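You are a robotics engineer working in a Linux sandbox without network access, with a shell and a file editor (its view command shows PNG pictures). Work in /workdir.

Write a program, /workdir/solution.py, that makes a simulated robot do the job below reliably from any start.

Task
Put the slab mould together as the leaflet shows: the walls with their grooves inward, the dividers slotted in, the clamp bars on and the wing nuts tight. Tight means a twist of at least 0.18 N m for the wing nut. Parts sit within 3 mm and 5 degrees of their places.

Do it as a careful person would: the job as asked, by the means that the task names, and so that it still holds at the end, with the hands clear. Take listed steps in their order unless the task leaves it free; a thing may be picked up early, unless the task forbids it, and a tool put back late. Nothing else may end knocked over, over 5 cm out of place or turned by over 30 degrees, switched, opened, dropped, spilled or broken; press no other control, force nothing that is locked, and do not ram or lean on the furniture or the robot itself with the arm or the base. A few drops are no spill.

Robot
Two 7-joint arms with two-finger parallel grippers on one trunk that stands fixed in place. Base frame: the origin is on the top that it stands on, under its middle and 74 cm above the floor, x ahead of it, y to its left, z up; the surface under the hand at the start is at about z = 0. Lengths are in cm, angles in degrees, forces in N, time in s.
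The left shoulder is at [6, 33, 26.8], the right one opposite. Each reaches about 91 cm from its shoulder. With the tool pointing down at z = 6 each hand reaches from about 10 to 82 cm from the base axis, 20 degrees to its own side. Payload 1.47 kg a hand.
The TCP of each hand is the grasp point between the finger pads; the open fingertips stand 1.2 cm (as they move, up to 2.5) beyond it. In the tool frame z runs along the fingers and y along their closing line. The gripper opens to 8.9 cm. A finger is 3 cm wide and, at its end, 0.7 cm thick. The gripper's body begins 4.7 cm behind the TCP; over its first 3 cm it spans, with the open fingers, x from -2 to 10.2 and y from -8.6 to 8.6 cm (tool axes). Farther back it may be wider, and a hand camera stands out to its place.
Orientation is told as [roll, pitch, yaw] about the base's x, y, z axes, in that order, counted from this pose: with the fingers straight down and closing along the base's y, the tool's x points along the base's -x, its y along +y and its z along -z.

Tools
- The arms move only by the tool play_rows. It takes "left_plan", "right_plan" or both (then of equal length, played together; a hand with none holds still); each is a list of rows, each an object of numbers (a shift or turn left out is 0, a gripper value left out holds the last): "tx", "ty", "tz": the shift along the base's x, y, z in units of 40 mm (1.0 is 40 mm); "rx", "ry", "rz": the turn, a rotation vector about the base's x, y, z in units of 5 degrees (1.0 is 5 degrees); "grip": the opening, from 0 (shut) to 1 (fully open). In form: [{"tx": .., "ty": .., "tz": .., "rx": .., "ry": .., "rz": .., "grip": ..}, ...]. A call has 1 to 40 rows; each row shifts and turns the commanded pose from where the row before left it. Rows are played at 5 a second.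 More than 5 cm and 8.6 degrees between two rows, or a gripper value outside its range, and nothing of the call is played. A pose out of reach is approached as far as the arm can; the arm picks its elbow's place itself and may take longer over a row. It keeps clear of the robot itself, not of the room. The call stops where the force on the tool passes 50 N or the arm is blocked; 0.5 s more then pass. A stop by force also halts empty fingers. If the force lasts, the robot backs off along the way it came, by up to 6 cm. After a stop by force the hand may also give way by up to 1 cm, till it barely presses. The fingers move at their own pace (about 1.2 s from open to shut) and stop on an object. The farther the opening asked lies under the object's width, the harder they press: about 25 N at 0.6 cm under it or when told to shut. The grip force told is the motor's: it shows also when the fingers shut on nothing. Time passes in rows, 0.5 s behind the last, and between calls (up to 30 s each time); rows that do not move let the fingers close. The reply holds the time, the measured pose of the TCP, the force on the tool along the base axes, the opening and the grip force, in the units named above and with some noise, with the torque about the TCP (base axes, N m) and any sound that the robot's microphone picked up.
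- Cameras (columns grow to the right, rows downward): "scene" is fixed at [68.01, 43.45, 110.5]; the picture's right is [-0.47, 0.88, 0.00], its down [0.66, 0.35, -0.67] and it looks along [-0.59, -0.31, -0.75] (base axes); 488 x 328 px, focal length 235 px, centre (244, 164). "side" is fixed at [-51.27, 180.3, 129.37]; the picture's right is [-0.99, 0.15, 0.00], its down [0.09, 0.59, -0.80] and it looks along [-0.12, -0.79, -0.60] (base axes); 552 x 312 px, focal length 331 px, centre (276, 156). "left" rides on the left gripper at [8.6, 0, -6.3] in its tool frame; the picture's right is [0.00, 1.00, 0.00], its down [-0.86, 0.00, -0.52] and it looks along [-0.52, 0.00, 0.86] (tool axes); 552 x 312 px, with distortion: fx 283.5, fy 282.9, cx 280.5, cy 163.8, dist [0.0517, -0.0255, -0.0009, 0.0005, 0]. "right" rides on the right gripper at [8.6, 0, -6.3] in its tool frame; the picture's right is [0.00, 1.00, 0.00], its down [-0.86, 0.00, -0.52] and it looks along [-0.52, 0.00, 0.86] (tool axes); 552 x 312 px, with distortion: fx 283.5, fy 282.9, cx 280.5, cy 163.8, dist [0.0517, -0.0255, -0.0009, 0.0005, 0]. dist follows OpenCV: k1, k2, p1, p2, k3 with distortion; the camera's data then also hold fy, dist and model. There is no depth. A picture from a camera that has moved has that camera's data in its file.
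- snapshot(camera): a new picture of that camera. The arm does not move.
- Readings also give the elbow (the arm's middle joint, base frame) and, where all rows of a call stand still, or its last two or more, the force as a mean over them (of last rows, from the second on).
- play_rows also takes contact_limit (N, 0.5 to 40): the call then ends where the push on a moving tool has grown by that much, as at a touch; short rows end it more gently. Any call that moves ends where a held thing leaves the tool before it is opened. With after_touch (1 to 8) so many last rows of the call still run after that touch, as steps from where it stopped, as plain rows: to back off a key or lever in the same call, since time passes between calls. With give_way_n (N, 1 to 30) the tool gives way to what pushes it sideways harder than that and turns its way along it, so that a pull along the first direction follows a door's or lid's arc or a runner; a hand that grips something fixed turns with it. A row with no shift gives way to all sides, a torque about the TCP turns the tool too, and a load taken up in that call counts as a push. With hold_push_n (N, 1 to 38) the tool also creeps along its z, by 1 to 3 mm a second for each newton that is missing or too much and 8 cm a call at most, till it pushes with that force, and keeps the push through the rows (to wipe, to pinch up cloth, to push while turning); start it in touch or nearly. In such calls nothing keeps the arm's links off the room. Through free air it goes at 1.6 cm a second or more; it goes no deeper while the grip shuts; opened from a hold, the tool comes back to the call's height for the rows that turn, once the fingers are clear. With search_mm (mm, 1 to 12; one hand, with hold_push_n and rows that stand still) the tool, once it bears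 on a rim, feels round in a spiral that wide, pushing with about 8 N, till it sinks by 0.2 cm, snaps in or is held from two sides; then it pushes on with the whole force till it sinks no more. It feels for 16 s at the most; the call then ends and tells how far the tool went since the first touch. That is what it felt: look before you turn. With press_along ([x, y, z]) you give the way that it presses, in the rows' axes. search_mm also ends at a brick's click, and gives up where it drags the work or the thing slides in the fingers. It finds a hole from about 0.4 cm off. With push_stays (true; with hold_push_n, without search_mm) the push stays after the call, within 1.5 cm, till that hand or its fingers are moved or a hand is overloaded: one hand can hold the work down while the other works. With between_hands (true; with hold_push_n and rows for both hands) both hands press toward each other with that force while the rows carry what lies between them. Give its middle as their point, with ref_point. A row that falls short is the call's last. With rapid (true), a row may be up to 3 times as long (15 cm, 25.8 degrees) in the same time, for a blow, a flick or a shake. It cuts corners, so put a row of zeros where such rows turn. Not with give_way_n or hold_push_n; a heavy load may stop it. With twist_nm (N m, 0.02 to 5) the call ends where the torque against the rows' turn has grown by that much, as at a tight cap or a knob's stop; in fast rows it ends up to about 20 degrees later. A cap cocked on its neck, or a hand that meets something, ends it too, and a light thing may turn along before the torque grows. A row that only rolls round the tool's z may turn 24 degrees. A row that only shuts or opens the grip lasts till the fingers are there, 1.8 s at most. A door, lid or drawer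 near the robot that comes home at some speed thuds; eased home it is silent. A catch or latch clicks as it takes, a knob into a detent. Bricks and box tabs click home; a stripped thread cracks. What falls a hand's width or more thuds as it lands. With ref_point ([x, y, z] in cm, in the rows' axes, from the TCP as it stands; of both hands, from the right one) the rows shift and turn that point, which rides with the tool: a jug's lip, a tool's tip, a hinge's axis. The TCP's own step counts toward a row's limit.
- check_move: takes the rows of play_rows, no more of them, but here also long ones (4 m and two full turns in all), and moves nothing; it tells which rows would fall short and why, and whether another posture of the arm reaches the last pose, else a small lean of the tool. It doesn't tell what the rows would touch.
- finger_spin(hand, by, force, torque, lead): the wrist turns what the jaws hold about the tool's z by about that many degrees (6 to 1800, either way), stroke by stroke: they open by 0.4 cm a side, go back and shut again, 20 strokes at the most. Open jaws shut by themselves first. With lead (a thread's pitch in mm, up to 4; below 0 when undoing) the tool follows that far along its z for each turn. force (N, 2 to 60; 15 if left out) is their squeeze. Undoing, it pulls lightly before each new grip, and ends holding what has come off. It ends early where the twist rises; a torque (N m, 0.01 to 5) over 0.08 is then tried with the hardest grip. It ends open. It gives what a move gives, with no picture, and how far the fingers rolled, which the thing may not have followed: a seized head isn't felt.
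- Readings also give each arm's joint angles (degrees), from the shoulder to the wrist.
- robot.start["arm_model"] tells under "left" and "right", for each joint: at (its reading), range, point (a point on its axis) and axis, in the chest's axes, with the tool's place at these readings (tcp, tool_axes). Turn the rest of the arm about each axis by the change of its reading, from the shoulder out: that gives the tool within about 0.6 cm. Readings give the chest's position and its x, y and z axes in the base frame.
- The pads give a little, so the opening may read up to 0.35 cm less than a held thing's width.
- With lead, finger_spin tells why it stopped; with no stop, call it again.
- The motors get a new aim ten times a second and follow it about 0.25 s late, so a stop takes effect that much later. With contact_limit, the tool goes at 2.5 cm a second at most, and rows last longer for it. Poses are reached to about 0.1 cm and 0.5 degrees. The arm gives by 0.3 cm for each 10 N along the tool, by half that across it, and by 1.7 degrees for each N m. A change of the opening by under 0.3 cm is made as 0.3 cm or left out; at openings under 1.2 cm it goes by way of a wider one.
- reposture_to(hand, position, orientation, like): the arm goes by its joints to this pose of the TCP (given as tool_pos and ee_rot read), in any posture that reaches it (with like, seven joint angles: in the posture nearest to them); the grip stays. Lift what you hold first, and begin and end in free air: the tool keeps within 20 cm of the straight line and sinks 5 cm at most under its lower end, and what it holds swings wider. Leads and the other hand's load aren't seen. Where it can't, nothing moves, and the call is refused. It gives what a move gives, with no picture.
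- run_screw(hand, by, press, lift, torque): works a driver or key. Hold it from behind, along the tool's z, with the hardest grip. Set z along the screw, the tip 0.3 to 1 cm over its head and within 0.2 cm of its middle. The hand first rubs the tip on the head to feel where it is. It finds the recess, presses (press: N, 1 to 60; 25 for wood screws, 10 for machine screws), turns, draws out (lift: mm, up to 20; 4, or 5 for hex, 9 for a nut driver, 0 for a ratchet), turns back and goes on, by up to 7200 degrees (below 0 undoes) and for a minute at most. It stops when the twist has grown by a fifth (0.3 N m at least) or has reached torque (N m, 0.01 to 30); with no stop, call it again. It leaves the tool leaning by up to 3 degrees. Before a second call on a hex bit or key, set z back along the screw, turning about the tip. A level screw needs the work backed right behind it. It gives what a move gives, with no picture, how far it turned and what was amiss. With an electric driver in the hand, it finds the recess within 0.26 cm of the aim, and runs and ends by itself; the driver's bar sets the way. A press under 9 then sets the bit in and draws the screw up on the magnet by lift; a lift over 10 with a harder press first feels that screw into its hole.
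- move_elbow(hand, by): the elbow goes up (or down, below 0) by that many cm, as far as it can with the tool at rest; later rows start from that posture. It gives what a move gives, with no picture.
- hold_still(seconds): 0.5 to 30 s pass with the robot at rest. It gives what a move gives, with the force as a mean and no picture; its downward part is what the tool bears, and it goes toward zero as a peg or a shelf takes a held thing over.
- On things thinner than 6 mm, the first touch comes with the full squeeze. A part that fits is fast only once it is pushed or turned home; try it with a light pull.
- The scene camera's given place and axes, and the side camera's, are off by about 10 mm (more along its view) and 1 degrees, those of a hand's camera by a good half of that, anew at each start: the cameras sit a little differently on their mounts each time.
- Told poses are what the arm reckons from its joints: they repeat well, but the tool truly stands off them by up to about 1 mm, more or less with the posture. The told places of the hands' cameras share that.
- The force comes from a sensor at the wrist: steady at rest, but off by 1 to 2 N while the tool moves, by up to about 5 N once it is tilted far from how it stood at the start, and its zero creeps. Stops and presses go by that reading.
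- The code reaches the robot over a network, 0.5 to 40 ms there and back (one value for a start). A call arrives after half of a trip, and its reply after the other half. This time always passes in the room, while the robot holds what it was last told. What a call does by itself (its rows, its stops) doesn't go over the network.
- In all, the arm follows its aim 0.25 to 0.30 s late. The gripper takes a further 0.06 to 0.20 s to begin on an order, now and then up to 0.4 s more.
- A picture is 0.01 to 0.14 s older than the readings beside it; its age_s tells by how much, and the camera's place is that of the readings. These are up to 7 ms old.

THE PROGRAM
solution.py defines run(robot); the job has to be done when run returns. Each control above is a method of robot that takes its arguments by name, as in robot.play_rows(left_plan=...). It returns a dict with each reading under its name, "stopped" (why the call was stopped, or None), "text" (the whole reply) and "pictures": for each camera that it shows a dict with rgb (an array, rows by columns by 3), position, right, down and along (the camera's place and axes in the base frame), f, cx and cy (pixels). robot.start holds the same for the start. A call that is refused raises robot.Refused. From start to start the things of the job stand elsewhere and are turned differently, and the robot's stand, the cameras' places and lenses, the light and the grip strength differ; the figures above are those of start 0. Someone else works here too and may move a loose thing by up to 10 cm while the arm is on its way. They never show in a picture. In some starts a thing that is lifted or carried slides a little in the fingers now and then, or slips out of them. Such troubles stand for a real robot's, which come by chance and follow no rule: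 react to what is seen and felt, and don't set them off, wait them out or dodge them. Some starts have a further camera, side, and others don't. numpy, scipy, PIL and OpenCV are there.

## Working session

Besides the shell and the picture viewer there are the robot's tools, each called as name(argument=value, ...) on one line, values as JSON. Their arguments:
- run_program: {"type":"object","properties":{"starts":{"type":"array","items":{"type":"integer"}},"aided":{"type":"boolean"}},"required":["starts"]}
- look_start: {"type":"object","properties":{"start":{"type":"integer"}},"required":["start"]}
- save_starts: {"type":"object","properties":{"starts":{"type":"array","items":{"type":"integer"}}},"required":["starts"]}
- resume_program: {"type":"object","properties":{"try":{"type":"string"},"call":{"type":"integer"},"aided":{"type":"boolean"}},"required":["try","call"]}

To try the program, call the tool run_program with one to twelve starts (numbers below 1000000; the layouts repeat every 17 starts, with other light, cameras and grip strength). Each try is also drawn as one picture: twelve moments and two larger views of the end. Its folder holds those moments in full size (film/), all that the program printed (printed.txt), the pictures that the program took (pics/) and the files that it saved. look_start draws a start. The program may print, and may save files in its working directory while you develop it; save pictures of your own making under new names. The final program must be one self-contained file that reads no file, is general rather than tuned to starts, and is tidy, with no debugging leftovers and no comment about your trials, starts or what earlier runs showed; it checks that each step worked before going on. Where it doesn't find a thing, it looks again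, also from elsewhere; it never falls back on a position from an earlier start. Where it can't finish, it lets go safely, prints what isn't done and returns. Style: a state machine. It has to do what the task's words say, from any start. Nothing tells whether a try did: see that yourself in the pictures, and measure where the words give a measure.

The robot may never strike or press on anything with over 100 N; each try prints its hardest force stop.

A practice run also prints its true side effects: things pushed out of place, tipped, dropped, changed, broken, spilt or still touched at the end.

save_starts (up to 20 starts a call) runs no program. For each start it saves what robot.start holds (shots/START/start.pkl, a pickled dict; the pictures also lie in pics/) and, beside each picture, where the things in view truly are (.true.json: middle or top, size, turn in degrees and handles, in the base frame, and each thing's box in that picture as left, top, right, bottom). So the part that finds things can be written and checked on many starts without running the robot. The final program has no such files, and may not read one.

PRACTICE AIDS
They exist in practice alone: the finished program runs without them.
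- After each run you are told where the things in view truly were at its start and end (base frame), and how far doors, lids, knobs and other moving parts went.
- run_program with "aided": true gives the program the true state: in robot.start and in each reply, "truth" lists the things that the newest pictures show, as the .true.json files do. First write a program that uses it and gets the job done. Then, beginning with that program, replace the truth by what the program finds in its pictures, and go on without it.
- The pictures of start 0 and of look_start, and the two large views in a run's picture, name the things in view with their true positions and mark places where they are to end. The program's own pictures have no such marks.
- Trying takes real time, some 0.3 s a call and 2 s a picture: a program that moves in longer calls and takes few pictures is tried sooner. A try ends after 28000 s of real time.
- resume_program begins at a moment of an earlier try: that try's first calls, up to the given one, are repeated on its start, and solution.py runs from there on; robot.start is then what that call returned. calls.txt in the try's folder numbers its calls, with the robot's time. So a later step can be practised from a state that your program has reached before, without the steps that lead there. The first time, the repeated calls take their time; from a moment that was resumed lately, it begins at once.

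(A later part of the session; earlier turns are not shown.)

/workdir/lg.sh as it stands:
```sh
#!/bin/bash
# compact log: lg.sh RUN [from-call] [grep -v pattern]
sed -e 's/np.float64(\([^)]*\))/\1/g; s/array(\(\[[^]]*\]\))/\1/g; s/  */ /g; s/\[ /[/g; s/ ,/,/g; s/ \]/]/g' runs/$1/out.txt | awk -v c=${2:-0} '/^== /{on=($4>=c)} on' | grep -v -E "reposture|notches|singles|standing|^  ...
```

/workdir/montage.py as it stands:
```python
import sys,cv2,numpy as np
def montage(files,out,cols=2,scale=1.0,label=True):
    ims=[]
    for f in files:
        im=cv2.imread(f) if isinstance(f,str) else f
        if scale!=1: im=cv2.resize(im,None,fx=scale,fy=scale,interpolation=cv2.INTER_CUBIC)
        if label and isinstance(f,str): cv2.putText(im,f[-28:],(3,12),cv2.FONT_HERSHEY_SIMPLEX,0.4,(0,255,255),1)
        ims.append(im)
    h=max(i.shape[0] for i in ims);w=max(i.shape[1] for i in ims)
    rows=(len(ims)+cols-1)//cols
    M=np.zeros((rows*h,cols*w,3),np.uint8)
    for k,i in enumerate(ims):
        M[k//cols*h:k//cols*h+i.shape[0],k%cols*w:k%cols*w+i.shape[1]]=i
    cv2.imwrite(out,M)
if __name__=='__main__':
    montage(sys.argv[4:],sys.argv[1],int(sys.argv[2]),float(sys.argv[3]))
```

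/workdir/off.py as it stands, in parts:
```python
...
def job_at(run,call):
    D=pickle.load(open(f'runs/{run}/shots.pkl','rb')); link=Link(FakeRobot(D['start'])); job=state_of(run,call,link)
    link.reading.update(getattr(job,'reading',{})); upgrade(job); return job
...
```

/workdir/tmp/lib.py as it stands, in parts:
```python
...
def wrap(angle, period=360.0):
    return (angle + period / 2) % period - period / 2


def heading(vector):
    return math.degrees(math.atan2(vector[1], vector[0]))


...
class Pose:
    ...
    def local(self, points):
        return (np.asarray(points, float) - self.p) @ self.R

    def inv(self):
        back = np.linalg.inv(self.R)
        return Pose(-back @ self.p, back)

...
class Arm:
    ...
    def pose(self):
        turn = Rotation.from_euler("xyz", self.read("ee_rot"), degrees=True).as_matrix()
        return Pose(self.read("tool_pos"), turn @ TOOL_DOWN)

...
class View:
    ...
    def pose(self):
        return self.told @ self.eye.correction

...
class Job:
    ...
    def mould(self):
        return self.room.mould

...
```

```bash
cd /workdir && sed -n 400,720p src/h_job.py
```

```text
        return self.search_near if self.setbacks <= SETBACKS_PER_PART else self.give_up

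    # ------------------------------------------------------------ putting it in its place

    @property
    def target(self):
        return self.mould.target(self.hold.place, self.hold.turn)

    @property
    def foot(self):
        """Height of the held part's foot over the base's."""
        return self.hold.arm.load.pose.p[2] - self.mould.base.pose.p[2]

    def aim(self, height, aside=(0, 0, 0)):
        """The tool's pose that holds the part over its place, with its foot at a height; aside is x, y and yaw."""
        part = self.target.at_height(self.mould.base.pose.p[2] + height) @ flat(aside[0], aside[1], 0, aside[2])
        return self.hold.arm.holding(part)

    def rest(self):
        """The first rest on which the hand can set its part down, as the part's pose there."""
        arm, base, margin = self.hold.arm, self.mould.base.pose, self.room.joint_margin - 2
        hand, obstacles = gripper_boxes(self.hold.grip.width + LOOSENED), self.room.obstacles(arm)
        rests = [flat(*base((x, y, z)), self.target.yaw + turn) for x, y, z, turn in self.hold.place.rests]
        return max(rests, key=lambda rest: min(0.25, *(self.room.gap(arm, arm.holding(via), hand, obstacles, margin)
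                                                       for via in (rest, rest.at_height(OVER_STUDS)))))

    def set_level(self):
        """Sets the part down on a rest for a moment, which tells its height in the fingers.

        If it has slid, or has not gone in before, the fingers let it stand level there and take it anew.
        """
        arm, grip, kind = self.hold.arm, self.hold.grip, self.hold.place.kind
        self.room.park(self.room.other(arm))
        self.room.go(arm, arm.holding(self.rest().at_height(OVER_STUDS)))
        arm.straighten()
        self.mould.measure([self.room.view(arm)], self.room.things + [arm.load])
        rest = self.rest()
        self.room.go(arm, arm.holding(rest.at_height(OVER_STUDS)))
        arm.line(arm.holding(rest.raised(2.8)))
        touched = arm.feel(-3.8 * Z, limit=3 if kind is NUT else 6, step=0.12)
        excess = arm.load.pose.p[2] - rest.p[2]
        log('  rest', touched, self.mould.base.pose.local(rest.p), round(excess, 3), arm.wrench())
        if not touched or excess > 2.5:
            raise Trouble(f"the {kind.name} did not meet the mould as it should")
        standing = flat(*arm.load.pose.p[:2], rest.p[2], arm.load.pose.yaw)
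        if abs(excess) > (0.3 if kind is NUT else 0.15) or self.plan.misses:
            arm.set_opening(grip.width + LOOSENED)
            arm.feel((standing @ grip.pose).p - arm.pose.p)
            log('  anew', arm.pose.gap(standing @ grip.pose))
            if not grip.fits(arm.shut()):
                arm.release(grip.opening)
                raise Missing(f"the fingers lost the {kind.name} on the mould", kind, rest.p)
        arm.take(Thing(kind, standing))
        arm.line(arm.pose.raised(OVER_STUDS - rest.p[2]))
        return self.line_up

    def line_up(self):
        """Brings the part just over its place, by views that show both."""
        arm, place = self.hold.arm, self.hold.place
        self.room.go(arm, self.aim(OVER_STUDS))
        arm.straighten()
        arm.line(self.aim(place.entry + 0.8))
        seen = False
        for _ in range(2):
            arm.settle(self.aim(place.entry + 0.5))
            seen = self.measure(0.09 if seen else 0.5)
            log('  line up', arm.pose.gap(self.aim(place.entry + 0.5)))
        return self.seat

    def measure(self, doubt):
        """One view shows both the held part and the mould; tells whether the part was made out."""
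        arm = self.hold.arm
        view, load = self.room.view(arm), arm.load
        seen = load.kind is NUT or refit(load, [view], (doubt, 0.1, 0, 0, 0, 0.3), Pose(arm.pose.p, load.pose.R))
        arm.held.pose = arm.pose.inv() @ load.pose
        self.mould.measure([view], self.room.things + [load], 0.15)
        return seen

    def seat(self):
        """Lowers the part very gently, a little to one side each time that it stands on a rim.

        After a miss the tries are spread more widely; a wing nut that misses again is laid down and taken anew.
        """
        arm, place, misses = self.hold.arm, self.hold.place, self.plan.misses
        pecks, limit = (NUT_PECKS, 2.0) if place.kind is NUT else (PECKS, 1.0)
        if misses:
            spread = (1 + misses / 2) * np.array([0.17, 0.17, 0] if place.kind is NUT else [0.08, 0.08, 0.3])
            pecks = pecks[:1] + list(spread * self.room.chance.normal(size=(14, 3)))
        above = place.entry + (0.45 if place.kind is NUT else 0.3)
        for aside in pecks:
            arm.settle(self.aim(above, aside))
            log('   peck', np.round(aside, 2), self.target.local(arm.load.pose.p), round(wrap(arm.load.pose.yaw - self.target.yaw), 2))
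            arm.feel((place.entry - 0.45 - self.foot) * Z, limit=limit, step=0.06)
            log('     at', round(self.foot - place.entry, 2), self.target.local(arm.load.pose.p))
            excess = self.foot - place.entry
            if excess < -0.3 and self.press_home():
                self.plan.thing.pose = self.target.at_height(self.mould.base.pose.p[2] + place.home)
                return self.run_down if place.kind is NUT else self.let_go
            if place.kind is NUT and excess > 0.15:  # it has slid down between the pads
                arm.held.pose = arm.pose.inv() @ arm.load.pose.raised(-excess)
            arm.play(rows_between(arm.pose, arm.pose.raised(above - self.foot), 0.5))
            if excess < -0.3 or excess > 0.2 and place.kind is not NUT:
                break
        self.plan.misses += 1
        if place.kind is NUT and misses:
            self.plan_to_lay_down()
        raise Trouble(f"the {place.kind.name} did not go in")

    def press_home(self):
        """Slides the part down in its guides, with a nudge where it catches; tells whether it is far enough in."""
        arm, place = self.hold.arm, self.hold.place
        axes, last = self.target.R[:, :2], np.zeros(2)
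        for nudge in np.array(NUDGES):
            if nudge.any():
                arm.play([row(0.25 * Z), row(axes @ (nudge - last))])
                last = nudge
            arm.feel((place.home - 0.3 - self.foot) * Z, limit=4.5)
            log('   pressed', nudge, round(self.foot - place.home, 2), [w @ self.target.R for w in arm.wrench()])
            if self.foot < place.home + 0.15:
                return True
        arm.play([row(-axes @ last)])
        return self.foot < place.home + max(0.36, 0.25 * (place.entry - place.home))

    def let_go(self):
        """Lets go of the part, and presses both its ends down."""
        arm, place, grip = self.hold.arm, self.hold.place, self.hold.grip
        place.thing, self.resume_at = Thing(place.kind, self.target), self.check_part
        arm.set_opening(grip.opening)
        arm.line(arm.pose.raised(5))
        far = -np.sign(grip.pose.p[0]) * place.kind.length * np.array([0.3, 0.15, 0])
        excess = [self.press(place.thing, spots, 12) for spots in (far, -far)]
        if abs(excess[0]) > 0.3:
            excess[0] = self.press(place.thing, far, 12)
        if np.abs(excess).max() > 0.3:
            place.thing, self.resume_at = None, self.choose
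            raise Missing(f"the {place.kind.name} is not down in its place", place.kind, self.target.p)
        return self.check_part

    def check_part(self):
        """Checks from above that the part is in its place."""
        arm, place = self.hold.arm, self.hold.place
        self.resume_at = self.choose
        self.room.go(arm, (place.thing.pose @ self.hold.grip.pose).backed(7))
        arm.set_opening(FULL_OPEN)
        astray = self.mould.measure([self.room.view(arm)], self.room.things)
        log(*['     %s %s %.2f\n' % (p.kind.name, (self.mould.base.pose.inv() @ p.thing.pose).p - p.pose.p, wrap((self.mould.base.pose.inv() @ p.thing.pose).yaw - p.pose.yaw, 180)) for p in self.mould.places if p.thing])
        if place.thing in astray:
            place.thing = None
            raise Missing(f"the {place.kind.name} does not sit in its place", place.kind, self.target.p)
        self.setbacks = 0
        return self.choose

    def press(self, thing, spots, force):
        """Presses on a part with shut fingers, at the first spot in reach; returns by how much it stands too high."""
        arm, start = self.hold.arm, self.hold.arm.pose
        tips = [Pose(thing.pose((spot, 0, thing.kind.height)), start.R) for spot in spots]
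        tools = [tip.backed(finger_reach(0)).raised(1.5 * abs(start.R[2, 0])) for tip in tips]
        hand, obstacles = gripper_boxes(0), self.room.obstacles(arm)
        tool = next((tool for tool in tools if self.room.gap(arm, tool.raised(1), hand, obstacles, 4) > 0.5), tools[-1])
        arm.shut()
        arm.follow([tool.at_height(start.p[2]), tool.raised(1.6)])
        arm.feel(-2.4 * Z, limit=force, step=0.2)
        excess = arm.pose.p[2] - tool.p[2]
        log('  press', thing.kind.name, thing.pose.local(tool.p), round(excess, 3), arm.read('contact_force'))
        arm.line(tool.at_height(start.p[2]), step=1.0)
        return excess

    # ------------------------------------------------------------ the wing nuts

    def reach_nut(self, place, nut):
        """Brings open fingers down round a wing nut that is on its stud."""
        puts = next(self.planner.puts_by_caution([place], nut), None)
        if not puts:
            raise Trouble("no hand can turn the wing nut")
        self.plan = Plan(nut, puts[:1])
        arm = self.hold.arm
        self.room.park(self.room.other(arm))
        arm.set_opening(STROKE_OPENING)
        self.room.go(arm, self.stroke_pose.raised(STROKE_LIFT))
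        arm.straighten()
        self.mould.measure([self.room.view(arm)], self.room.things)
        arm.line(self.stroke_pose.raised(1.5))
        if arm.feel(self.stroke_pose.p - arm.pose.p, step=0.3):
            raise Trouble("the fingers met something at the wing nut")

    def swept(self, yaw):
        """How many degrees into a stroke a wing nut's yaw lies."""
        return wrap(self.target.yaw - yaw - 100) + 100

    @property
    def stroke_pose(self):
        """The tool's pose on the wing nut, as early in a stroke as its wings allow."""
        nut = self.plan.thing.pose
        angle = wrap(self.swept(nut.yaw) - 80, 180) + 80
        return self.target.at_height(nut.p[2] + 0.1).turned(-angle * Z) @ self.hold.grip.pose

    def regrip(self):
        """Opens the fingers, rolls back and takes the wings anew."""
        arm, start = self.hold.arm, self.stroke_pose
        arm.held = None
        back = self.swept(arm.pose.yaw + 180) - self.swept(start.yaw + 180)
        arm.play([row(opening=STROKE_OPENING)] + roll_rows(back, 22.5))
        arm.play(rows_between(arm.pose, start) + [row(opening=0)])
        log('  regrip', round(self.swept(start.yaw + 180)), arm.opening, arm.pose.gap(start), arm.read('contact_force'), arm.link.reading['clock'])
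        if not self.hold.grip.fits(arm.opening):
            arm.release(STROKE_OPENING, STROKE_LIFT)
            self.hold.place.thing = None
            raise Missing("the fingers missed the wing nut on its stud", NUT, start.p)

    def turn_nut(self, angle, step, **limit):
        """Screws the wing nut on by an angle, or to the end of the stroke; tells whether it was stopped early."""
        arm, nut = self.hold.arm, self.plan.thing
        if arm.held or arm.opening > 1 or self.swept(arm.pose.yaw + 180) > STROKE_END - 15:
            self.regrip()
        before = self.swept(arm.pose.yaw + 180)
        stopped = arm.play(roll_rows(-min(angle, STROKE_END - before), step), **limit)
        turned = self.swept(arm.pose.yaw + 180) - before
        nut.pose = flat(*self.target.p[:2], nut.pose.p[2] - THREAD_PITCH * turned / 360, arm.pose.yaw + 180)
        log('   turned', round(turned, 1), bool(stopped), 'deg %.0f' % ((self.target.p[2] - nut.pose.p[2]) * 3600), arm.read('contact_force'), arm.read('wrist_torque'), arm.opening, said(arm.link.reading['text']))
        return stopped is not None

    def nut_gap(self):
        """How far the wing nut is over the bar, as a touch on its wings tells."""
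        self.hold.arm.release(STROKE_OPENING, 3)
        return self.press(Thing(NUT, self.target), [0], 3)

    def run_down(self):
        """Spins the wing nut down to just over the bar, for one tight nut alone would tip the bar up."""
        nut, place = self.plan.thing, self.hold.place
        for _ in range(16):
            left = (nut.pose.p[2] - self.target.p[2]) / THREAD_PITCH * 360 - SLACK
            if left < 10 or self.turn_nut(left, 22.5, twist_nm=0.2):
                break
        if abs(self.nut_gap()) > 0.3:
            raise Missing("the wing nut has not gone down its stud", NUT, nut.middle)
        place.thing, self.setbacks = nut, 0
        return self.choose

    def tighten(self):
        """Turns the next wing nut till it meets the bar, then step by step till it bears the twist of a tight one."""
        place = self.mould.untried[0]
        self.reach_nut(place, place.thing)
        arm = self.hold.arm
        idle = arm.twist(2)
        for _ in range(6):
            if self.turn_nut(180, 5, twist_nm=0.15):
                break
        for _ in range(40):
            self.turn_nut(4, 2)
            twist = arm.read("wrist_torque")[2] - idle
            twist = arm.twist(6) - idle if twist > TIGHT - 0.12 else twist
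            log('    twist', round(twist, 3), round(idle, 3))
            if twist > TIGHT:
                arm.release(STROKE_OPENING, STROKE_LIFT)
                del self.mould.untried[0]
                self.setbacks = 0
                return self.choose
        arm.release(STROKE_OPENING, STROKE_LIFT)
        raise Trouble("the wing nut does not get tight")

    # ------------------------------------------------------------ setbacks and the end

    def setback(self, state, trouble):
        """The state to go on with after a trouble."""
        print(f"Setback: {trouble}.")
        self.setbacks += 1
        self.all_setbacks += 1
        if state in (self.give_up, self.finish):
            return self.finish if state == self.give_up else None
        if self.setbacks > SETBACKS_PER_PART or self.all_setbacks > SETBACKS_IN_ALL:
            return self.give_up
        if state in (self.look_around, self.calibrate):
            return self.look_around
        if isinstance(trouble, MouldMoved) or state == self.find_mould:
            return self.find_mould
        if state in (self.hover, self.reach_down, self.pick_up):
            self.planner.failed_picks.append(self.plan.thing.pose @ self.hold.grip.pose)
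        if isinstance(trouble, Missing):
            self.sought = trouble.kind, trouble.point
            return self.search_near
        if isinstance(trouble, Turned) and not self.plan.spot:
            self.plan_to_lay_down()
        return self.regroup

    def regroup(self):
        """Lifts the hands clear, and takes the job up again."""
        for arm in self.arms:
            self.room.back_out(arm)
        return self.carry if any(arm.held for arm in self.arms) else self.resume_at

    def give_up(self):
        """Lays down what a hand still holds."""
        for arm in self.arms:
            if arm.held:
                with contextlib.suppress(Trouble):
                    self.room.go(arm, arm.holding(self.plan.thing.pose.raised(3)))
                arm.feel(-arm.pose.p[2] * Z, step=0.3)
                arm.release(arm.opening + 1.5)
        return self.finish

    def finish(self):
        """Takes the hands away, and tells what isn't done."""
        places = self.mould.places if self.mould else [place for step in leaflet_steps() for place in step]
        left = [place.kind.name for place in places if not place.thing]
        left += ["tightening the wing nuts"] if not self.mould or self.mould.untried else []
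        print("Not done: " + ", ".join(left) + "." if left else "The mould is put together.")
        for arm in self.arms:
            with contextlib.suppress(Trouble):
                self.room.park(arm)
        return None


def run(robot):
    job = Job(robot)
    state = job.look_around
    while state:
        try:
            state = state()
        except (Trouble, ValueError, cv2.error) as trouble:
            state = job.setback(state, trouble)
```

```bash
cd /workdir && cat devlog.py stop.py exp5.py drop.py off.py; cat t58.py; cat show.py; cat dryall.sh; ls
```

```text
# ================= dev only
import pickle, time
np.set_printoptions(precision=3,suppress=True,linewidth=200)
OUT=open('out.txt','w')
def log(*a): print(*a,file=OUT,flush=True)
def st(tag,a): log(tag,a.hand,a.pose.p,a.read('ee_rot'),a.read('joint angles'),'F',a.read('contact_force'),'T',a.read('wrist_torque'),'w',a.opening,a.read('grasp_force'))
SHOTS=[]; TAG=['']
_view=Room.view
def _v(self,arm):
    v=_view(self,arm); r=arm.link.reading
    SHOTS.append(dict(hand=arm.hand,tag=TAG[0],picture=r['pictures'][arm.hand],reading={k:x for k,x in r.items() if k not in('pictures','text')})); v.number=len(SHOTS)-1
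    return v
Room.view=_v
_ti=Trouble.__init__
def _t(self,*a): log('   TROUBLE',*a); Exception.__init__(self,*a)
Trouble.__init__=_t
_rep=Arm.reposture
def _r(self,goal): log('   reposture',self.hand,self.read('joint angles')); _rep(self,goal)
Arm.reposture=_r
def dump(robot): pickle.dump(dict(shots=SHOTS,start={k:v for k,v in robot.start.items() if k!='pictures'}),open('shots.pkl','wb'))
_arr=Arm.follow
def _a(self,path,step=3.0):
    j=self.read('joint angles'); goal=path[-1]
    try: _arr(self,path,step)
    except Trouble:
        log('     from',j,'goal',goal.p,self.chain.solve(goal,True)); st('     at',self); log('     ',said(self.link.reading['text'])); raise
Arm.follow=_a
import io, base64, zlib
CALLS=[0]
_call=Link.call
def _c(self,name,**k):
    r=_call(self,name,**k); CALLS[0]+=1; return r
Link.call=_c
def _named():
    d={k:v for k,v in globals().items() if isinstance(v,(type,Kind)) and getattr(v,'__module__','')==Kind.__module__}
    return d
class _P(pickle.Pickler):
    def persistent_id(s,o):
        if isinstance(o,Link): return 'link'
        if isinstance(o,View): return 'view'
        return s.names.get(id(o))
def save_state(job,state):
    f=io.BytesIO(); p=_P(f); p.names={id(v):k for k,v in _named().items()}; job.reading={k:x for k,x in job.arms[0].link.reading.items() if k not in('pictures','text','truth')}; p.dump((job,state.__name__))
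    STATES[CALLS[0]]=base64.b64encode(zlib.compress(f.getvalue())).decode()
STATES={}
def load_state(robot,text):
    link=Link(robot)
    class U(pickle.Unpickler):
        def persistent_load(s,k): return link if k=='link' else None if k=='view' else globals()[k]
    job,name=U(io.BytesIO(zlib.decompress(base64.b64decode(text)))).load()
    job.views=[]
    return job,getattr(job,name)
def dump(robot):
    pickle.dump(dict(shots=SHOTS,start={k:v for k,v in robot.start.items() if k!='pictures'}),open('shots.pkl','wb'))
    pickle.dump(STATES,open('states.pkl','wb'))
RESUME=None
JOB=[None]
def STOP(job,state): return False
_ls=load_state
def load_state(robot,text):
    job,state=_ls(robot,text)
    for t in job.room.things+([job.plan.thing] if job.plan else []): t.views=[v for v in t.views if v]
    upgrade(job)
    return job,state
def said(t): return ' | '.join(l for l in t.split('\n') if not l.startswith(('left_','right_','chest','clock')) and 'joints allow' not in l)[:400]

def upgrade(job):
    room=job.room
    room.__dict__.setdefault('chance',np.random.default_rng(0)); room.__dict__.setdefault('cautious',True)
    for a in job.arms: a.__dict__.setdefault('balked',False); a.__dict__.setdefault('wary',False); c=functools.partial(Boxes.column,*a.chain.shoulder[:2]); a.stem=c(6.4,0,1.5)+c(5,0,33)
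    m=room.mould
    if m:
        m.__dict__.setdefault('untried',[m.steps[-1][c] for c in (0,3,1,2)]*2)
        for p in m.places: p.home=THREAD_TOP if p.kind is NUT else p.pose.p[2]
    job.__dict__.setdefault('resume_at',job.choose)
    if job.plan: job.plan.__dict__.setdefault('misses',0); job.plan.__dict__.setdefault('push',None)
    if m:
        for p,q in zip(m.places,[q for s in leaflet_steps() for q in s]): p.rests=q.rests
    if 'other_work' not in room.__dict__:
        f=room.fixtures; foot=Pose(f.centres[2],f.axes[2])@Pose((0,-29.75,-75))
        room.fixtures=leaflet_boxes(foot)+wall_boxes(foot)+Boxes(f.centres[3:],f.axes[3:],f.halves[3:]); room.other_work=leaflet_boxes(foot,36,120)
        parts=[t for t in room.loose if t.kind in (ONE_SLOT,TWO_SLOT)]
        if parts: room.other_work+=Holder(parts,job.bench,21.5,1.75).beyond

_T0=time.time()
def STOP(job,state): return time.time()-_T0>7500 or job.all_setbacks>30

def run(robot):
    if RESUME: CALLS[0]=RESUME[0]; job,state=load_state(robot,RESUME[1])
    else: job=Job(robot); state=job.look_around
    t0=time.time(); JOB[0]=job
    try:
        while state:
            save_state(job,state)
            TAG[0]=state.__name__; log('==',state.__name__,'call',CALLS[0],'real',round(time.time()-t0),'clock',job.arms[0].link.reading['clock'],'shot',len(SHOTS))
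            if STOP(job,state): break
            try: state=state()
            except Trouble as trouble: state=job.setback(state,trouble)
        log('end',round(time.time()-t0),len(SHOTS),'setbacks',job.all_setbacks)
    except Exception:
        import traceback; log(traceback.format_exc()); print(traceback.format_exc())
    finally: dump(robot)

# dev only: lets each kind of part fall once just after it has been lifted
_T0=time.time()
DROPPED=set(); _RNG=np.random.default_rng(int(time.time()*1000)%100000)
DROP_KINDS=(LONG_WALL,SHORT_WALL,TWO_SLOT,ONE_SLOT,BAR)
def STOP(job,state): return time.time()-_T0>6000 or job.all_setbacks>25 or state==job.choose and all(p.thing for p in job.mould.steps[4])
_pick=Job.pick_up
def pick_up(self):
    nxt=_pick(self); arm=self.hold.arm; kind=arm.held.kind
    if kind in DROP_KINDS and kind not in DROPPED:
        DROPPED.add(kind)
        side=_RNG.choice([-1,1])*_RNG.uniform(0.4,1.2); P=arm.pose
        arm.line(P.moved(side*P.R[:,1]-_RNG.uniform(0,2.5)*Z).turned(_RNG.normal()*4*P.R[:,0]+_RNG.normal()*2*Z))
        arm.set_opening(arm.opening+2); arm.play([row()]*4)
        log('  DROPPED',kind.name,side)
        raise Missing(f"the {kind.name} was let fall for practice",kind,arm.pose.p)
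    return nxt
Job.pick_up=pick_up
_find=Job.find
def find(self,views,kind,point,radius):
    T=[t for t in self.arms[0].link.reading.get('truth',[]) if t['name']==kind.name]
    log('  truth',[(np.round(t['centre'],1).tolist(),t.get('yaw'),t.get('tilt')) for t in T])
    return _find(self,views,kind,point,radius)
Job.find=find
import sys,json,glob,os,pickle,time
exec(open('/workdir/tmp/lib.py').read())
log=print
from montage import montage
np.set_printoptions(precision=3,suppress=True,linewidth=200)
CAM=Pose([8.64,0,-6.24],np.c_[[0,1,0],[-.8552,0,-.5182],[-.5182,0,.8552]])
def load_view(png,eye,opening=8.87):
    j=json.load(open(png[:-4]+'.json')); j['rgb']=cv2.imread(png)[...,::-1].copy()
    v=View(j,eye,Boxes()); v.robot_boxes=gripper_boxes(opening).placed(v.told@CAM.inv()).grown(.2); v.name=os.path.basename(png); return v
def draw(v,things,k=2,reach=1.5,gamma=.8,others=()):
    im=cv2.resize(((v.rgb[...,::-1]/255.)**gamma*255).astype(np.uint8),None,fx=k,fy=k,interpolation=cv2.INTER_CUBIC)
    c=v.colours()
    for t in things:
        m=Match(v,c,t,joined(o.boxes for o in list(things)+list(others) if o is not t).grown(.15),reach)
        for p,h in zip(v.project(m.points),m.hits):
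            cv2.circle(im,tuple(((p+.5)*k-.5).round().astype(int)),1 if k>2 else 0,(0,255,0) if h else (0,0,255),-1)
    return im
def edge_report(views,thing,others=()):
    """mean outward offset in cm for every straight edge"""
    o=thing.outline(); key=np.round(np.c_[o.outward,(o.points*o.outward).sum(1),o.points[:,2]],2); acc={}
    for v in views:
        m=Match(v,v.colours(),thing,joined(x.boxes for x in others if x is not thing).grown(.15),2)
        rate=(m.pull*(o.outward[m.index]@thing.pose.R.T)).sum(1)
        for i,d,r,s in zip(m.index,m.offset,rate,m.strength):
            if s>3: acc.setdefault(tuple(key[i]),[]).append((d/r,d))
    for k,a in sorted(acc.items()):
        a=np.array(a)
        if len(a)>8: print('  n',np.array(k[:2]),'at',k[3],'z',k[4],'N',len(a),'cm %.3f px %.2f mad %.2f'%(np.median(a[:,0]),np.median(a[:,1]),np.median(abs(a[:,1]-np.median(a[:,1])))))
class FakeRobot:
    def __init__(s,start): s.start=start
def load_shots(path,eyes=None):
    D=pickle.load(open(path,'rb')); link=Link(FakeRobot(D['start'])); arms=[Arm(link,h) for h in HANDS]
    eyes=eyes or {h:Eye() for h in HANDS}; V=[]
    for s in D['shots']:
        link.reading.update(s['reading']); a=arms[HANDS.index(s['hand'])]; o=arms[1-HANDS.index(s['hand'])]
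        fingers=finger_boxes(a.opening)
        v=View(s['picture'],eyes[s['hand']],TRUNK+o.boxes()+a.pedestal+fingers.placed(a.pose).grown(.15)); v.hand=s['hand']; v.truth=s['reading'].get('truth',[]); v.tag=s.get('tag'); v.tool=a.pose; V.append(v)
    return V,eyes,arms,D
def gray(a,k=1):
    lo,hi=np.percentile(a,[.2,99.9]); im=np.clip((a-lo)/(hi-lo),0,1)*255
    return cv2.resize(cv2.cvtColor(im.astype(np.uint8),cv2.COLOR_GRAY2BGR),None,fx=k,fy=k)
def all_truth(V):
    T=[]
    for v in V:
        for t in v.truth:
            if not any(t['name']==u['name'] and np.allclose(t['centre'],u['centre'],atol=.3) for u in T): T.append(t)
    return T
import base64,zlib,io
def state_of(run,call,link=None):
    S=pickle.load(open(f'runs/{run}/states.pkl','rb'))
    class U(pickle.Unpickler):
        def persistent_load(s,k): return link if k=='link' else None if k=='view' else globals()[k]
    return U(io.BytesIO(zlib.decompress(base64.b64decode(S[call])))).load()[0]
def load_run(run,call):
    job=state_of(run,call); V,eyes,arms,D=load_shots(f'runs/{run}/shots.pkl',{a.hand:a.eye for a in job.arms})
    for a in job.arms: a.link=arms[0].link
    return V,job

def job_at(run,call):
    D=pickle.load(open(f'runs/{run}/shots.pkl','rb')); link=Link(FakeRobot(D['start'])); job=state_of(run,call,link)
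    link.reading.update(getattr(job,'reading',{})); upgrade(job); return job
def put(arm,pose,opening=None):
    r=arm.link.reading; r[arm.hand+'_tool_pos']=pose.p; r[arm.hand+'_ee_rot']=Rotation.from_matrix(pose.R@TOOL_DOWN).as_euler('xyz',degrees=True); r[arm.hand+'_joint angles']=arm.chain.solve(pose,True)
    if opening is not None: r[arm.hand+'_gripper_width']=opening

def upgrade(job):
    room=job.room
    room.__dict__.setdefault('chance',np.random.default_rng(0)); room.__dict__.setdefault('cautious',True)
    for a in job.arms: a.__dict__.setdefault('balked',False); a.__dict__.setdefault('wary',False); c=functools.partial(Boxes.column,*a.chain.shoulder[:2]); a.stem=c(6.4,0,1.5)+c(5,0,33)
    m=room.mould
    if m:
        m.__dict__.setdefault('untried',[m.steps[-1][c] for c in (0,3,1,2)]*2)
        for p in m.places: p.home=THREAD_TOP if p.kind is NUT else p.pose.p[2]
    job.__dict__.setdefault('resume_at',job.choose)
    if job.plan: job.plan.__dict__.setdefault('misses',0); job.plan.__dict__.setdefault('push',None)
    if m:
        for p,q in zip(m.places,[q for s in leaflet_steps() for q in s]): p.rests=q.rests
    if 'other_work' not in room.__dict__:
        f=room.fixtures; foot=Pose(f.centres[2],f.axes[2])@Pose((0,-29.75,-75))
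        room.fixtures=leaflet_boxes(foot)+wall_boxes(foot)+Boxes(f.centres[3:],f.axes[3:],f.halves[3:]); room.other_work=leaflet_boxes(foot,36,120)
        parts=[t for t in room.loose if t.kind in (ONE_SLOT,TWO_SLOT)]
        if parts: room.other_work+=Holder(parts,job.bench,21.5,1.75).beyond
from off import *
import off,re
off.log=lambda *a:None
run=sys.argv[1]
calls=[int(l.split()[3]) for l in open(f'runs/{run}/out.txt') if l.startswith('== choose')]
for c in calls:
    job=job_at(run,c)
    if job.mould.open_places() and job.mould.open_places()[0].kind is NUT: break
rng=np.random.default_rng(1); b=job.mould.base.pose
for k in range(10):
    for _ in range(200):
        x,y=rng.uniform(-8,8,2)
        t=Thing(NUT,Pose(b((x,y,FLOOR_TOP+.62)),spin(rng.uniform(0,360)*Z)@spin(115*X)).backed(1.05))
        if joined(o.boxes for o in job.mould.things[1:]).distance(t.boxes)>0.05: break
    job.room.loose=[t]; job.stray=t; t0=time.time()
    p=job.best_plan(job.mould.open_places(),[t])
    print(round(x,1),round(y,1),round(wrap(t.pose.yaw-b.yaw,180)),p and ([(h.arm.hand,round(h.cost,1),round(h.grip.width,2),round(wrap((t.pose@h.grip.pose).yaw-b.yaw,180))) for h in p.holds],bool(p.spot)),round(time.time()-t0))
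import pickle,cv2,sys
sys.path.insert(0,'.')
from montage import montage
D=pickle.load(open(f'runs/{sys.argv[1]}/shots.pkl','rb'))
k=float(sys.argv[2]); ims=[D['shots'][int(i)]['picture']['rgb'][...,::-1].copy() for i in sys.argv[3:]]
montage([cv2.resize(((i/255.)**.75*255).astype('uint8'),None,fx=k,fy=k,interpolation=cv2.INTER_CUBIC) for i in ims],'tmp/m1.png',2 if k>1 else 3)
#!/bin/bash
cd /workdir; L=${@:-$(seq 0 16)}
export OMP_NUM_THREADS=1 OPENBLAS_NUM_THREADS=1
echo $L | tr ' ' '\n' | xargs -P2 -I{} sh -c 'python dry.py {} > tmp/dry{}.txt 2>&1'
for n in $L; do grep -v "put together" tmp/dry$n.txt | tail -12 | cut -c1-260; done
__pycache__
an1.py
ba.py
base_lib.py
build.sh
cal1.py
devlog.py
drop.py
dry.py
dry_old.py
dryall.sh
e1.py
ed.py
exp1.py
exp10.py
exp2.py
exp3.py
exp4.py
exp5.py
exp6.py
exp7.py
exp8.py
exp9.py
fit_base.py
fit_div.py
fit_walls.py
fitgeo.py
gripfit.py
layouts.py
lg.sh
montage.py
o1.py
o2.py
off.py
out.txt
pics
res.sh
runs
shots
show.py
show_truth.py
solution.py
src
start0
stop.py
stop2.py
t1.py
t10.py
t11.py
t12.py
t13.py
t14.py
t15.py
t16.py
t17.py
t2.py
t20.py
t21.py
t22.py
t23.py
t24.py
t25.py
t26.py
t27.py
t28.py
t29.py
t3.py
t30.py
t31.py
t32.py
t33.py
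t34.py
t35.py
t4.py
t40.py
t41.py
t42.py
t43.py
t44.py
t45.py
t5.py
t50.py
t51.py
t52.py
t53.py
t54.py
t55.py
t56.py
t57.py
t58.py
t59.py
t6.py
t7.py
t8.py
t9.py
tmp
vlib.py
```

```bash
cd /workdir && for r in runs/03[0-3]_*; do n=$(grep -c "TROUBLE" $r/out.txt 2>/dev/null); echo "## $r troubles $n"; awk '/^== /{s=$2" "$4} /TROUBLE/{print "    "s": "$0}' $r/out.txt 2>/dev/null | grep -E "slipped|turned in|lost the|not where" | cut -c1-140; done 2>/dev/null | head -120
```

```text
## runs/030_start49 troubles 4
    hover 260:    TROUBLE the long wall is not where it was
## runs/031_start49 troubles 8
    hover 250:    TROUBLE the long wall is not where it was
## runs/032_start52 troubles 5
    hover 1031:    TROUBLE the wing nut is not where it was
## runs/032_start53 troubles 6
    set_level 739:    TROUBLE the wing nut slipped out of the right hand
    hover 1003:    TROUBLE the wing nut is not where it was
## runs/032_start55 troubles 5
    pick_up 188:    TROUBLE the long wall slipped out of the right hand
    pick_up 937:    TROUBLE the wing nut slipped out of the right hand
## runs/032_start56 troubles 4
    pick_up 1262:    TROUBLE the wing nut slipped out of the left hand
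    lay_down 1293:    TROUBLE the wing nut slipped out of the left hand
## runs/032_start59 troubles 3
    hover 998:    TROUBLE the wing nut is not where it was
## runs/032_start60 troubles 4
    set_level 179:    TROUBLE the long wall slipped out of the right hand
    line_up 360:    TROUBLE the short wall slipped out of the right hand
    set_level 825:    TROUBLE the clamp bar slipped out of the right hand
## runs/032_start61 troubles 4
    pick_up 695:    TROUBLE the wing nut slipped out of the right hand
    pick_up 1457:    TROUBLE the wing nut slipped out of the left hand
## runs/032_start62 troubles 13
    lay_down 973:    TROUBLE the wing nut slipped out of the left hand
    lay_down 1679:    TROUBLE the wing nut slipped out of the right hand
    hover 1792:    TROUBLE the wing nut is not where it was
    hover 1804:    TROUBLE the wing nut is not where it was
## runs/032_start63 troubles 11
## runs/032_start64 troubles 10
    hand_over 658:    TROUBLE the wing nut slipped out of the left hand
    hover 675:    TROUBLE the wing nut is not where it was
    hover 705:    TROUBLE the wing nut is not where it was
    hover 736:    TROUBLE the wing nut is not where it was
    hover 767:    TROUBLE the wing nut is not where it was
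    hover 798:    TROUBLE the wing nut is not where it was
    hover 829:    TROUBLE the wing nut is not where it was
    hover 860:    TROUBLE the wing nut is not where it was
    hover 891:    TROUBLE the wing nut is not where it was
## runs/032_start65 troubles 2
    pick_up 1075:    TROUBLE the wing nut slipped out of the left hand
    hover 1087:    TROUBLE the wing nut is not where it was
## runs/032_start67 troubles 11
    pick_up 879:    TROUBLE the wing nut slipped out of the right hand
    set_level 944:    TROUBLE the wing nut slipped out of the right hand
    set_level 1045:    TROUBLE the wing nut slipped out of the right hand
    set_level 1108:    TROUBLE the wing nut slipped out of the right hand
    hand_over 1487:    TROUBLE the wing nut slipped out of the left hand
    hand_over 1607:    TROUBLE the wing nut slipped out of the left hand
## runs/033_start68 troubles 1
## runs/033_start70 troubles 2
## runs/033_start71 troubles 19
    set_level 127:    TROUBLE the long wall slipped out of the right hand
    set_level 626:    TROUBLE the one-slot divider slipped out of the left hand
## runs/033_start74 troubles 21
    pick_up 601:    TROUBLE the clamp bar slipped out of the right hand
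    pick_up 681:    TROUBLE the wing nut slipped out of the right hand
    pick_up 1015:    TROUBLE the wing nut slipped out of the left hand
    lay_down 1149:    TROUBLE the wing nut slipped out of the left hand
## runs/033_start75 troubles 1
    hover 909:    TROUBLE the wing nut is not where it was
## runs/033_start77 troubles 0
## runs/033_start78 troubles 0
## runs/033_start79 troubles 3
    regroup 231:    TROUBLE the long wall slipped out of the right hand
## runs/033_start80 troubles 9
    set_level 302:    TROUBLE the short wall slipped out of the right hand
    hand_over 1048:    TROUBLE the wing nut slipped out of the left hand
    set_level 1103:    TROUBLE the wing nut slipped out of the right hand
    set_level 1281:    TROUBLE the wing nut slipped out of the right hand
    lay_down 1609:    TROUBLE the wing nut slipped out of the right hand
    lay_down 1654:    TROUBLE the wing nut slipped out of the right hand
## runs/033_start81 troubles 18
    lay_down 1002:    TROUBLE the wing nut slipped out of the left hand
## runs/033_start83 troubles 0
## runs/033_start84 troubles 19
    set_level 408:    TROUBLE the two-slot divider slipped out of the right hand
```

```bash
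cd /workdir && W=220 ./lg.sh 033_start71 600 "stray|way |peck|at -|refit" | head -60; grep "^== " runs/033_start71/out.txt | tail -32 | head -14
```

```text
== let_go call 602 real 1238 clock 1047.7 shot 72
 press one-slot divider [-5.141 -0.009 6.88] -0.21 [-2.3 2.5 10.9]
 press one-slot divider [5.107 -0.009 6.88] -0.21 [-2.7 2. 10.2]
== check_part call 614 real 1257 clock 1066.7 shot 72
 mould q 0.94 n 728 [-0.017 -0.01 0.041 0.052 0.085 0.075] [0.003 0.004 0.003 0.023 0.028 0.018]
 long wall [-0.01 0.017 -0.] -0.01
 long wall [0.03 -0.001 -0.] -0.00
 short wall [0.007 -0.052 -0.] 0.13
 short wall [-0.024 -0.043 -0.] 0.09
 two-slot divider [0.091 -0.025 -0.] -0.09
 one-slot divider [0.022 0.009 0.] 0.03
== choose call 617 real 1260 clock 1070.1 shot 73
 plan one-slot divider [35.876 -27.524 3.04] [('left', [2.4, -0., 4.188], [0., 0., -1.], 0.2, [2.87, 0., 2.6], 180)] [] None
== hover call 617 real 1261 clock 1070.1 shot 73
 relocated [35.919 -27.61 3.02] [0.043 -0.086 -0.02] [0. -0. 0.05]
== reach_down call 620 real 1269 clock 1076.4 shot 74
 down False ([0.059, 0.04, -0.052], [-0.148, 0.102, 0.042])
== pick_up call 622 real 1272 clock 1080.7 shot 74
 gripped 0.41 0.4 ([0.049, 0.02, -0.032], [-0.148, 0.102, 0.042])
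== set_level call 626 real 1278 clock 1085.7 shot 74
 TROUBLE the one-slot divider slipped out of the left hand
 from [65.5 51.2 -6.6 58.7 5.5 70.1 59.4] goal [33.651 -5.24 16.108] [54.162 4.847 0. 122.813 -0.079 52.21 57.486]
 at left [35.36 -13.63 16.07] [0.3 0.3 -178.1] [67.7 19. -11. 104.3 4.1 56.7 56.9] F [0. 0. -0.6] T [0.02 -0.03 0.] w 0.0 16.2
 stopped in row 10 (left hand): the held thing left the tool; the commanded pose is now the measured one
== search_near call 627 real 1281 clock 1088.1 shot 74
 find one-slot divider [35.36 -13.63 2.] [([34.322, -16.885, 1.987], [-0.011, -0.892, 0.453])]
== choose call 649 real 1324 clock 1132.3 shot 78
 plan one-slot divider [34.322 -16.885 1.987] [('left', [-11.19, -2.919, 3.682], [0.011, 0.892, -0.453], 2.8, None, 0)] [] None
== hover call 649 real 1350 clock 1132.3 shot 78
 relocated [34.599 -16.891 1.888] [0.276 -0.006 -0.098] [-0. -0. -0.011]
== reach_down call 660 real 1393 clock 1195.2 shot 79
 down False ([0.01, 0.023, -0.002], [-0.1, -0.008, 0.203])
== push_part call 662 real 1396 clock 1199.6 shot 79
 pushed [3.988 0.315 0.] [3.99 0.287 -0.068]
 TROUBLE the one-slot divider had to be pushed free
== search_near call 665 real 1403 clock 1207.1 shot 79
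 find one-slot divider [38.586 -16.576 2.] [([36.141, -16.924, 1.75], [-0.009, -0.936, 0.353])]
== choose call 686 real 1440 clock 1251.7 shot 83
== search_near call 686 real 1466 clock 1251.7 shot 83
 find one-slot divider [36.141 -16.924 2.] [([36.162, -16.904, 1.75], [-0.009, -0.942, 0.335])]
== choose call 697 real 1499 clock 1297.2 shot 87
== search_near call 697 real 1525 clock 1297.2 shot 87
 find one-slot divider [36.162 -16.904 2.] [([36.158, -16.906, 1.739], [-0.008, -0.949, 0.316])]
== choose call 707 real 1557 clock 1341.5 shot 91
== search_near call 707 real 1582 clock 1341.5 shot 91
 find one-slot divider [36.158 -16.906 2.] [([36.138, -16.924, 1.741], [-0.008, -0.941, 0.338])]
== choose call 717 real 1615 clock 1385.8 shot 95
== search_near call 717 real 1641 clock 1385.8 shot 95
 find one-slot divider [36.138 -16.924 2.] [([36.142, -16.909, 1.719], [-0.009, -0.945, 0.328])]
== choose call 727 real 1677 clock 1430.1 shot 99
== search_near call 727 real 1703 clock 1430.1 shot 99
 find one-slot divider [36.142 -16.909 2.] [([36.151, -16.914, 1.749], [0.008, 0.944, 0.33])]
== choose call 737 real 1736 clock 1474.4 shot 103
== search_near call 737 real 1760 clock 1474.4 shot 103
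 find one-slot divider [36.151 -16.914 2.] [([36.142, -16.917, 1.74], [-0.008, -0.941, 0.339])]
== choose call 747 real 1792 clock 1518.7 shot 107
== search_near call 747 real 1815 clock 1518.7 shot 107
 find one-slot divider [36.142 -16.917 2.] [([36.151, -16.901, 1.738], [-0.007, -0.948, 0.318])]
== choose call 757 real 1848 clock 1561.6 shot 111
== search_near call 757 real 1872 clock 1561.6 shot 111
== search_near call 665 real 1403 clock 1207.1 shot 79
== choose call 686 real 1440 clock 1251.7 shot 83
== search_near call 686 real 1466 clock 1251.7 shot 83
== choose call 697 real 1499 clock 1297.2 shot 87
== search_near call 697 real 1525 clock 1297.2 shot 87
== choose call 707 real 1557 clock 1341.5 shot 91
== search_near call 707 real 1582 clock 1341.5 shot 91
== choose call 717 real 1615 clock 1385.8 shot 95
== search_near call 717 real 1641 clock 1385.8 shot 95
== choose call 727 real 1677 clock 1430.1 shot 99
== search_near call 727 real 1703 clock 1430.1 shot 99
== choose call 737 real 1736 clock 1474.4 shot 103
== search_near call 737 real 1760 clock 1474.4 shot 103
== choose call 747 real 1792 clock 1518.7 shot 107
```

```bash
cd /workdir && python show.py 033_start71 1 83 84 85 86 && cat > t60.py <<'E'
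from off import *
import off
off.log=lambda *a:None
job=job_at('033_start71',697)
b=job.mould.base.pose; t=job.stray
print('base',b.p,b.yaw,'thing in base',b.local(t.middle),(b.inv()@t.pose).R, job.bench.yaw)
for o in job.room.loose: print(o.kind.name,b.local(o.middle),wrap(o.pose.yaw-b.yaw))
f=job.room.fixtures
for c,a,h in zip(f.centres,f.axes,f.halves): print(b.local(c),h,round(heading(a[:,0])-b.yaw))
E
python t60.py
```

```text
base [34.564 -3.331  0.066] 94.28245264916504 thing in base [-13.654  -0.581   1.685] [[-0.036  0.335  0.941]
 [-0.999 -0.004 -0.037]
 [-0.009 -0.942  0.335]] -90.3270870635535
clamp bar [-28.79    3.97    1.389] -94.45939401950828
clamp bar [-34.545   6.716   1.401] -83.14065382261519
wing nut [41.204 12.619  0.647] -69.708006989768
wing nut [41.994 -1.683  0.471] 82.14775716199978
wing nut [ 1.461 23.786  0.618] 65.30492015601703
wing nut [ 32.591 -23.398   0.484] -57.78287979733986
[ -1.632 -24.993  11.52 ] [22.5  4.  15. ] -185
[ -2.087 -30.641  13.434] [22.5  4.  13.5] -185
[ -3.112 -43.35   74.934] [200.    11.25  75.  ] -185
[ -1.946 -28.897  32.934] [200.     5.75   4.  ] -185
[25.853 -0.289  0.334] [14.   10.    0.35] -94
[22.719 -8.551  1.342] [0.75 1.25 0.55] 86
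[23.562  2.417  1.355] [0.75 1.25 0.55] 86
[17.73  -8.188  1.33 ] [0.75 1.25 0.55] 86
[18.575  2.779  1.338] [0.75 1.25 0.55] 86
[32.688 -9.302  1.361] [0.75 1.25 0.55] 86
[33.535  1.666  1.358] [0.75 1.25 0.55] 86
[27.729 -8.926  1.358] [0.75 1.25 0.55] 86
[28.571  2.042  1.363] [0.75 1.25 0.55] 86
[-25.612   3.704   0.324] [14.   10.75  0.35] -94
[-23.813   5.983   1.325] [0.75 0.85 0.55] -94
[-24.655  -4.985   1.324] [0.75 0.85 0.55] -94
[-20.123   5.693   1.326] [0.75 0.85 0.55] -94
[-20.958  -5.275   1.328] [0.75 0.85 0.55] -94
[-16.443   5.501   1.332] [0.75 0.85 0.55] -94
[-17.291  -5.466   1.316] [0.75 0.85 0.55] -94
```

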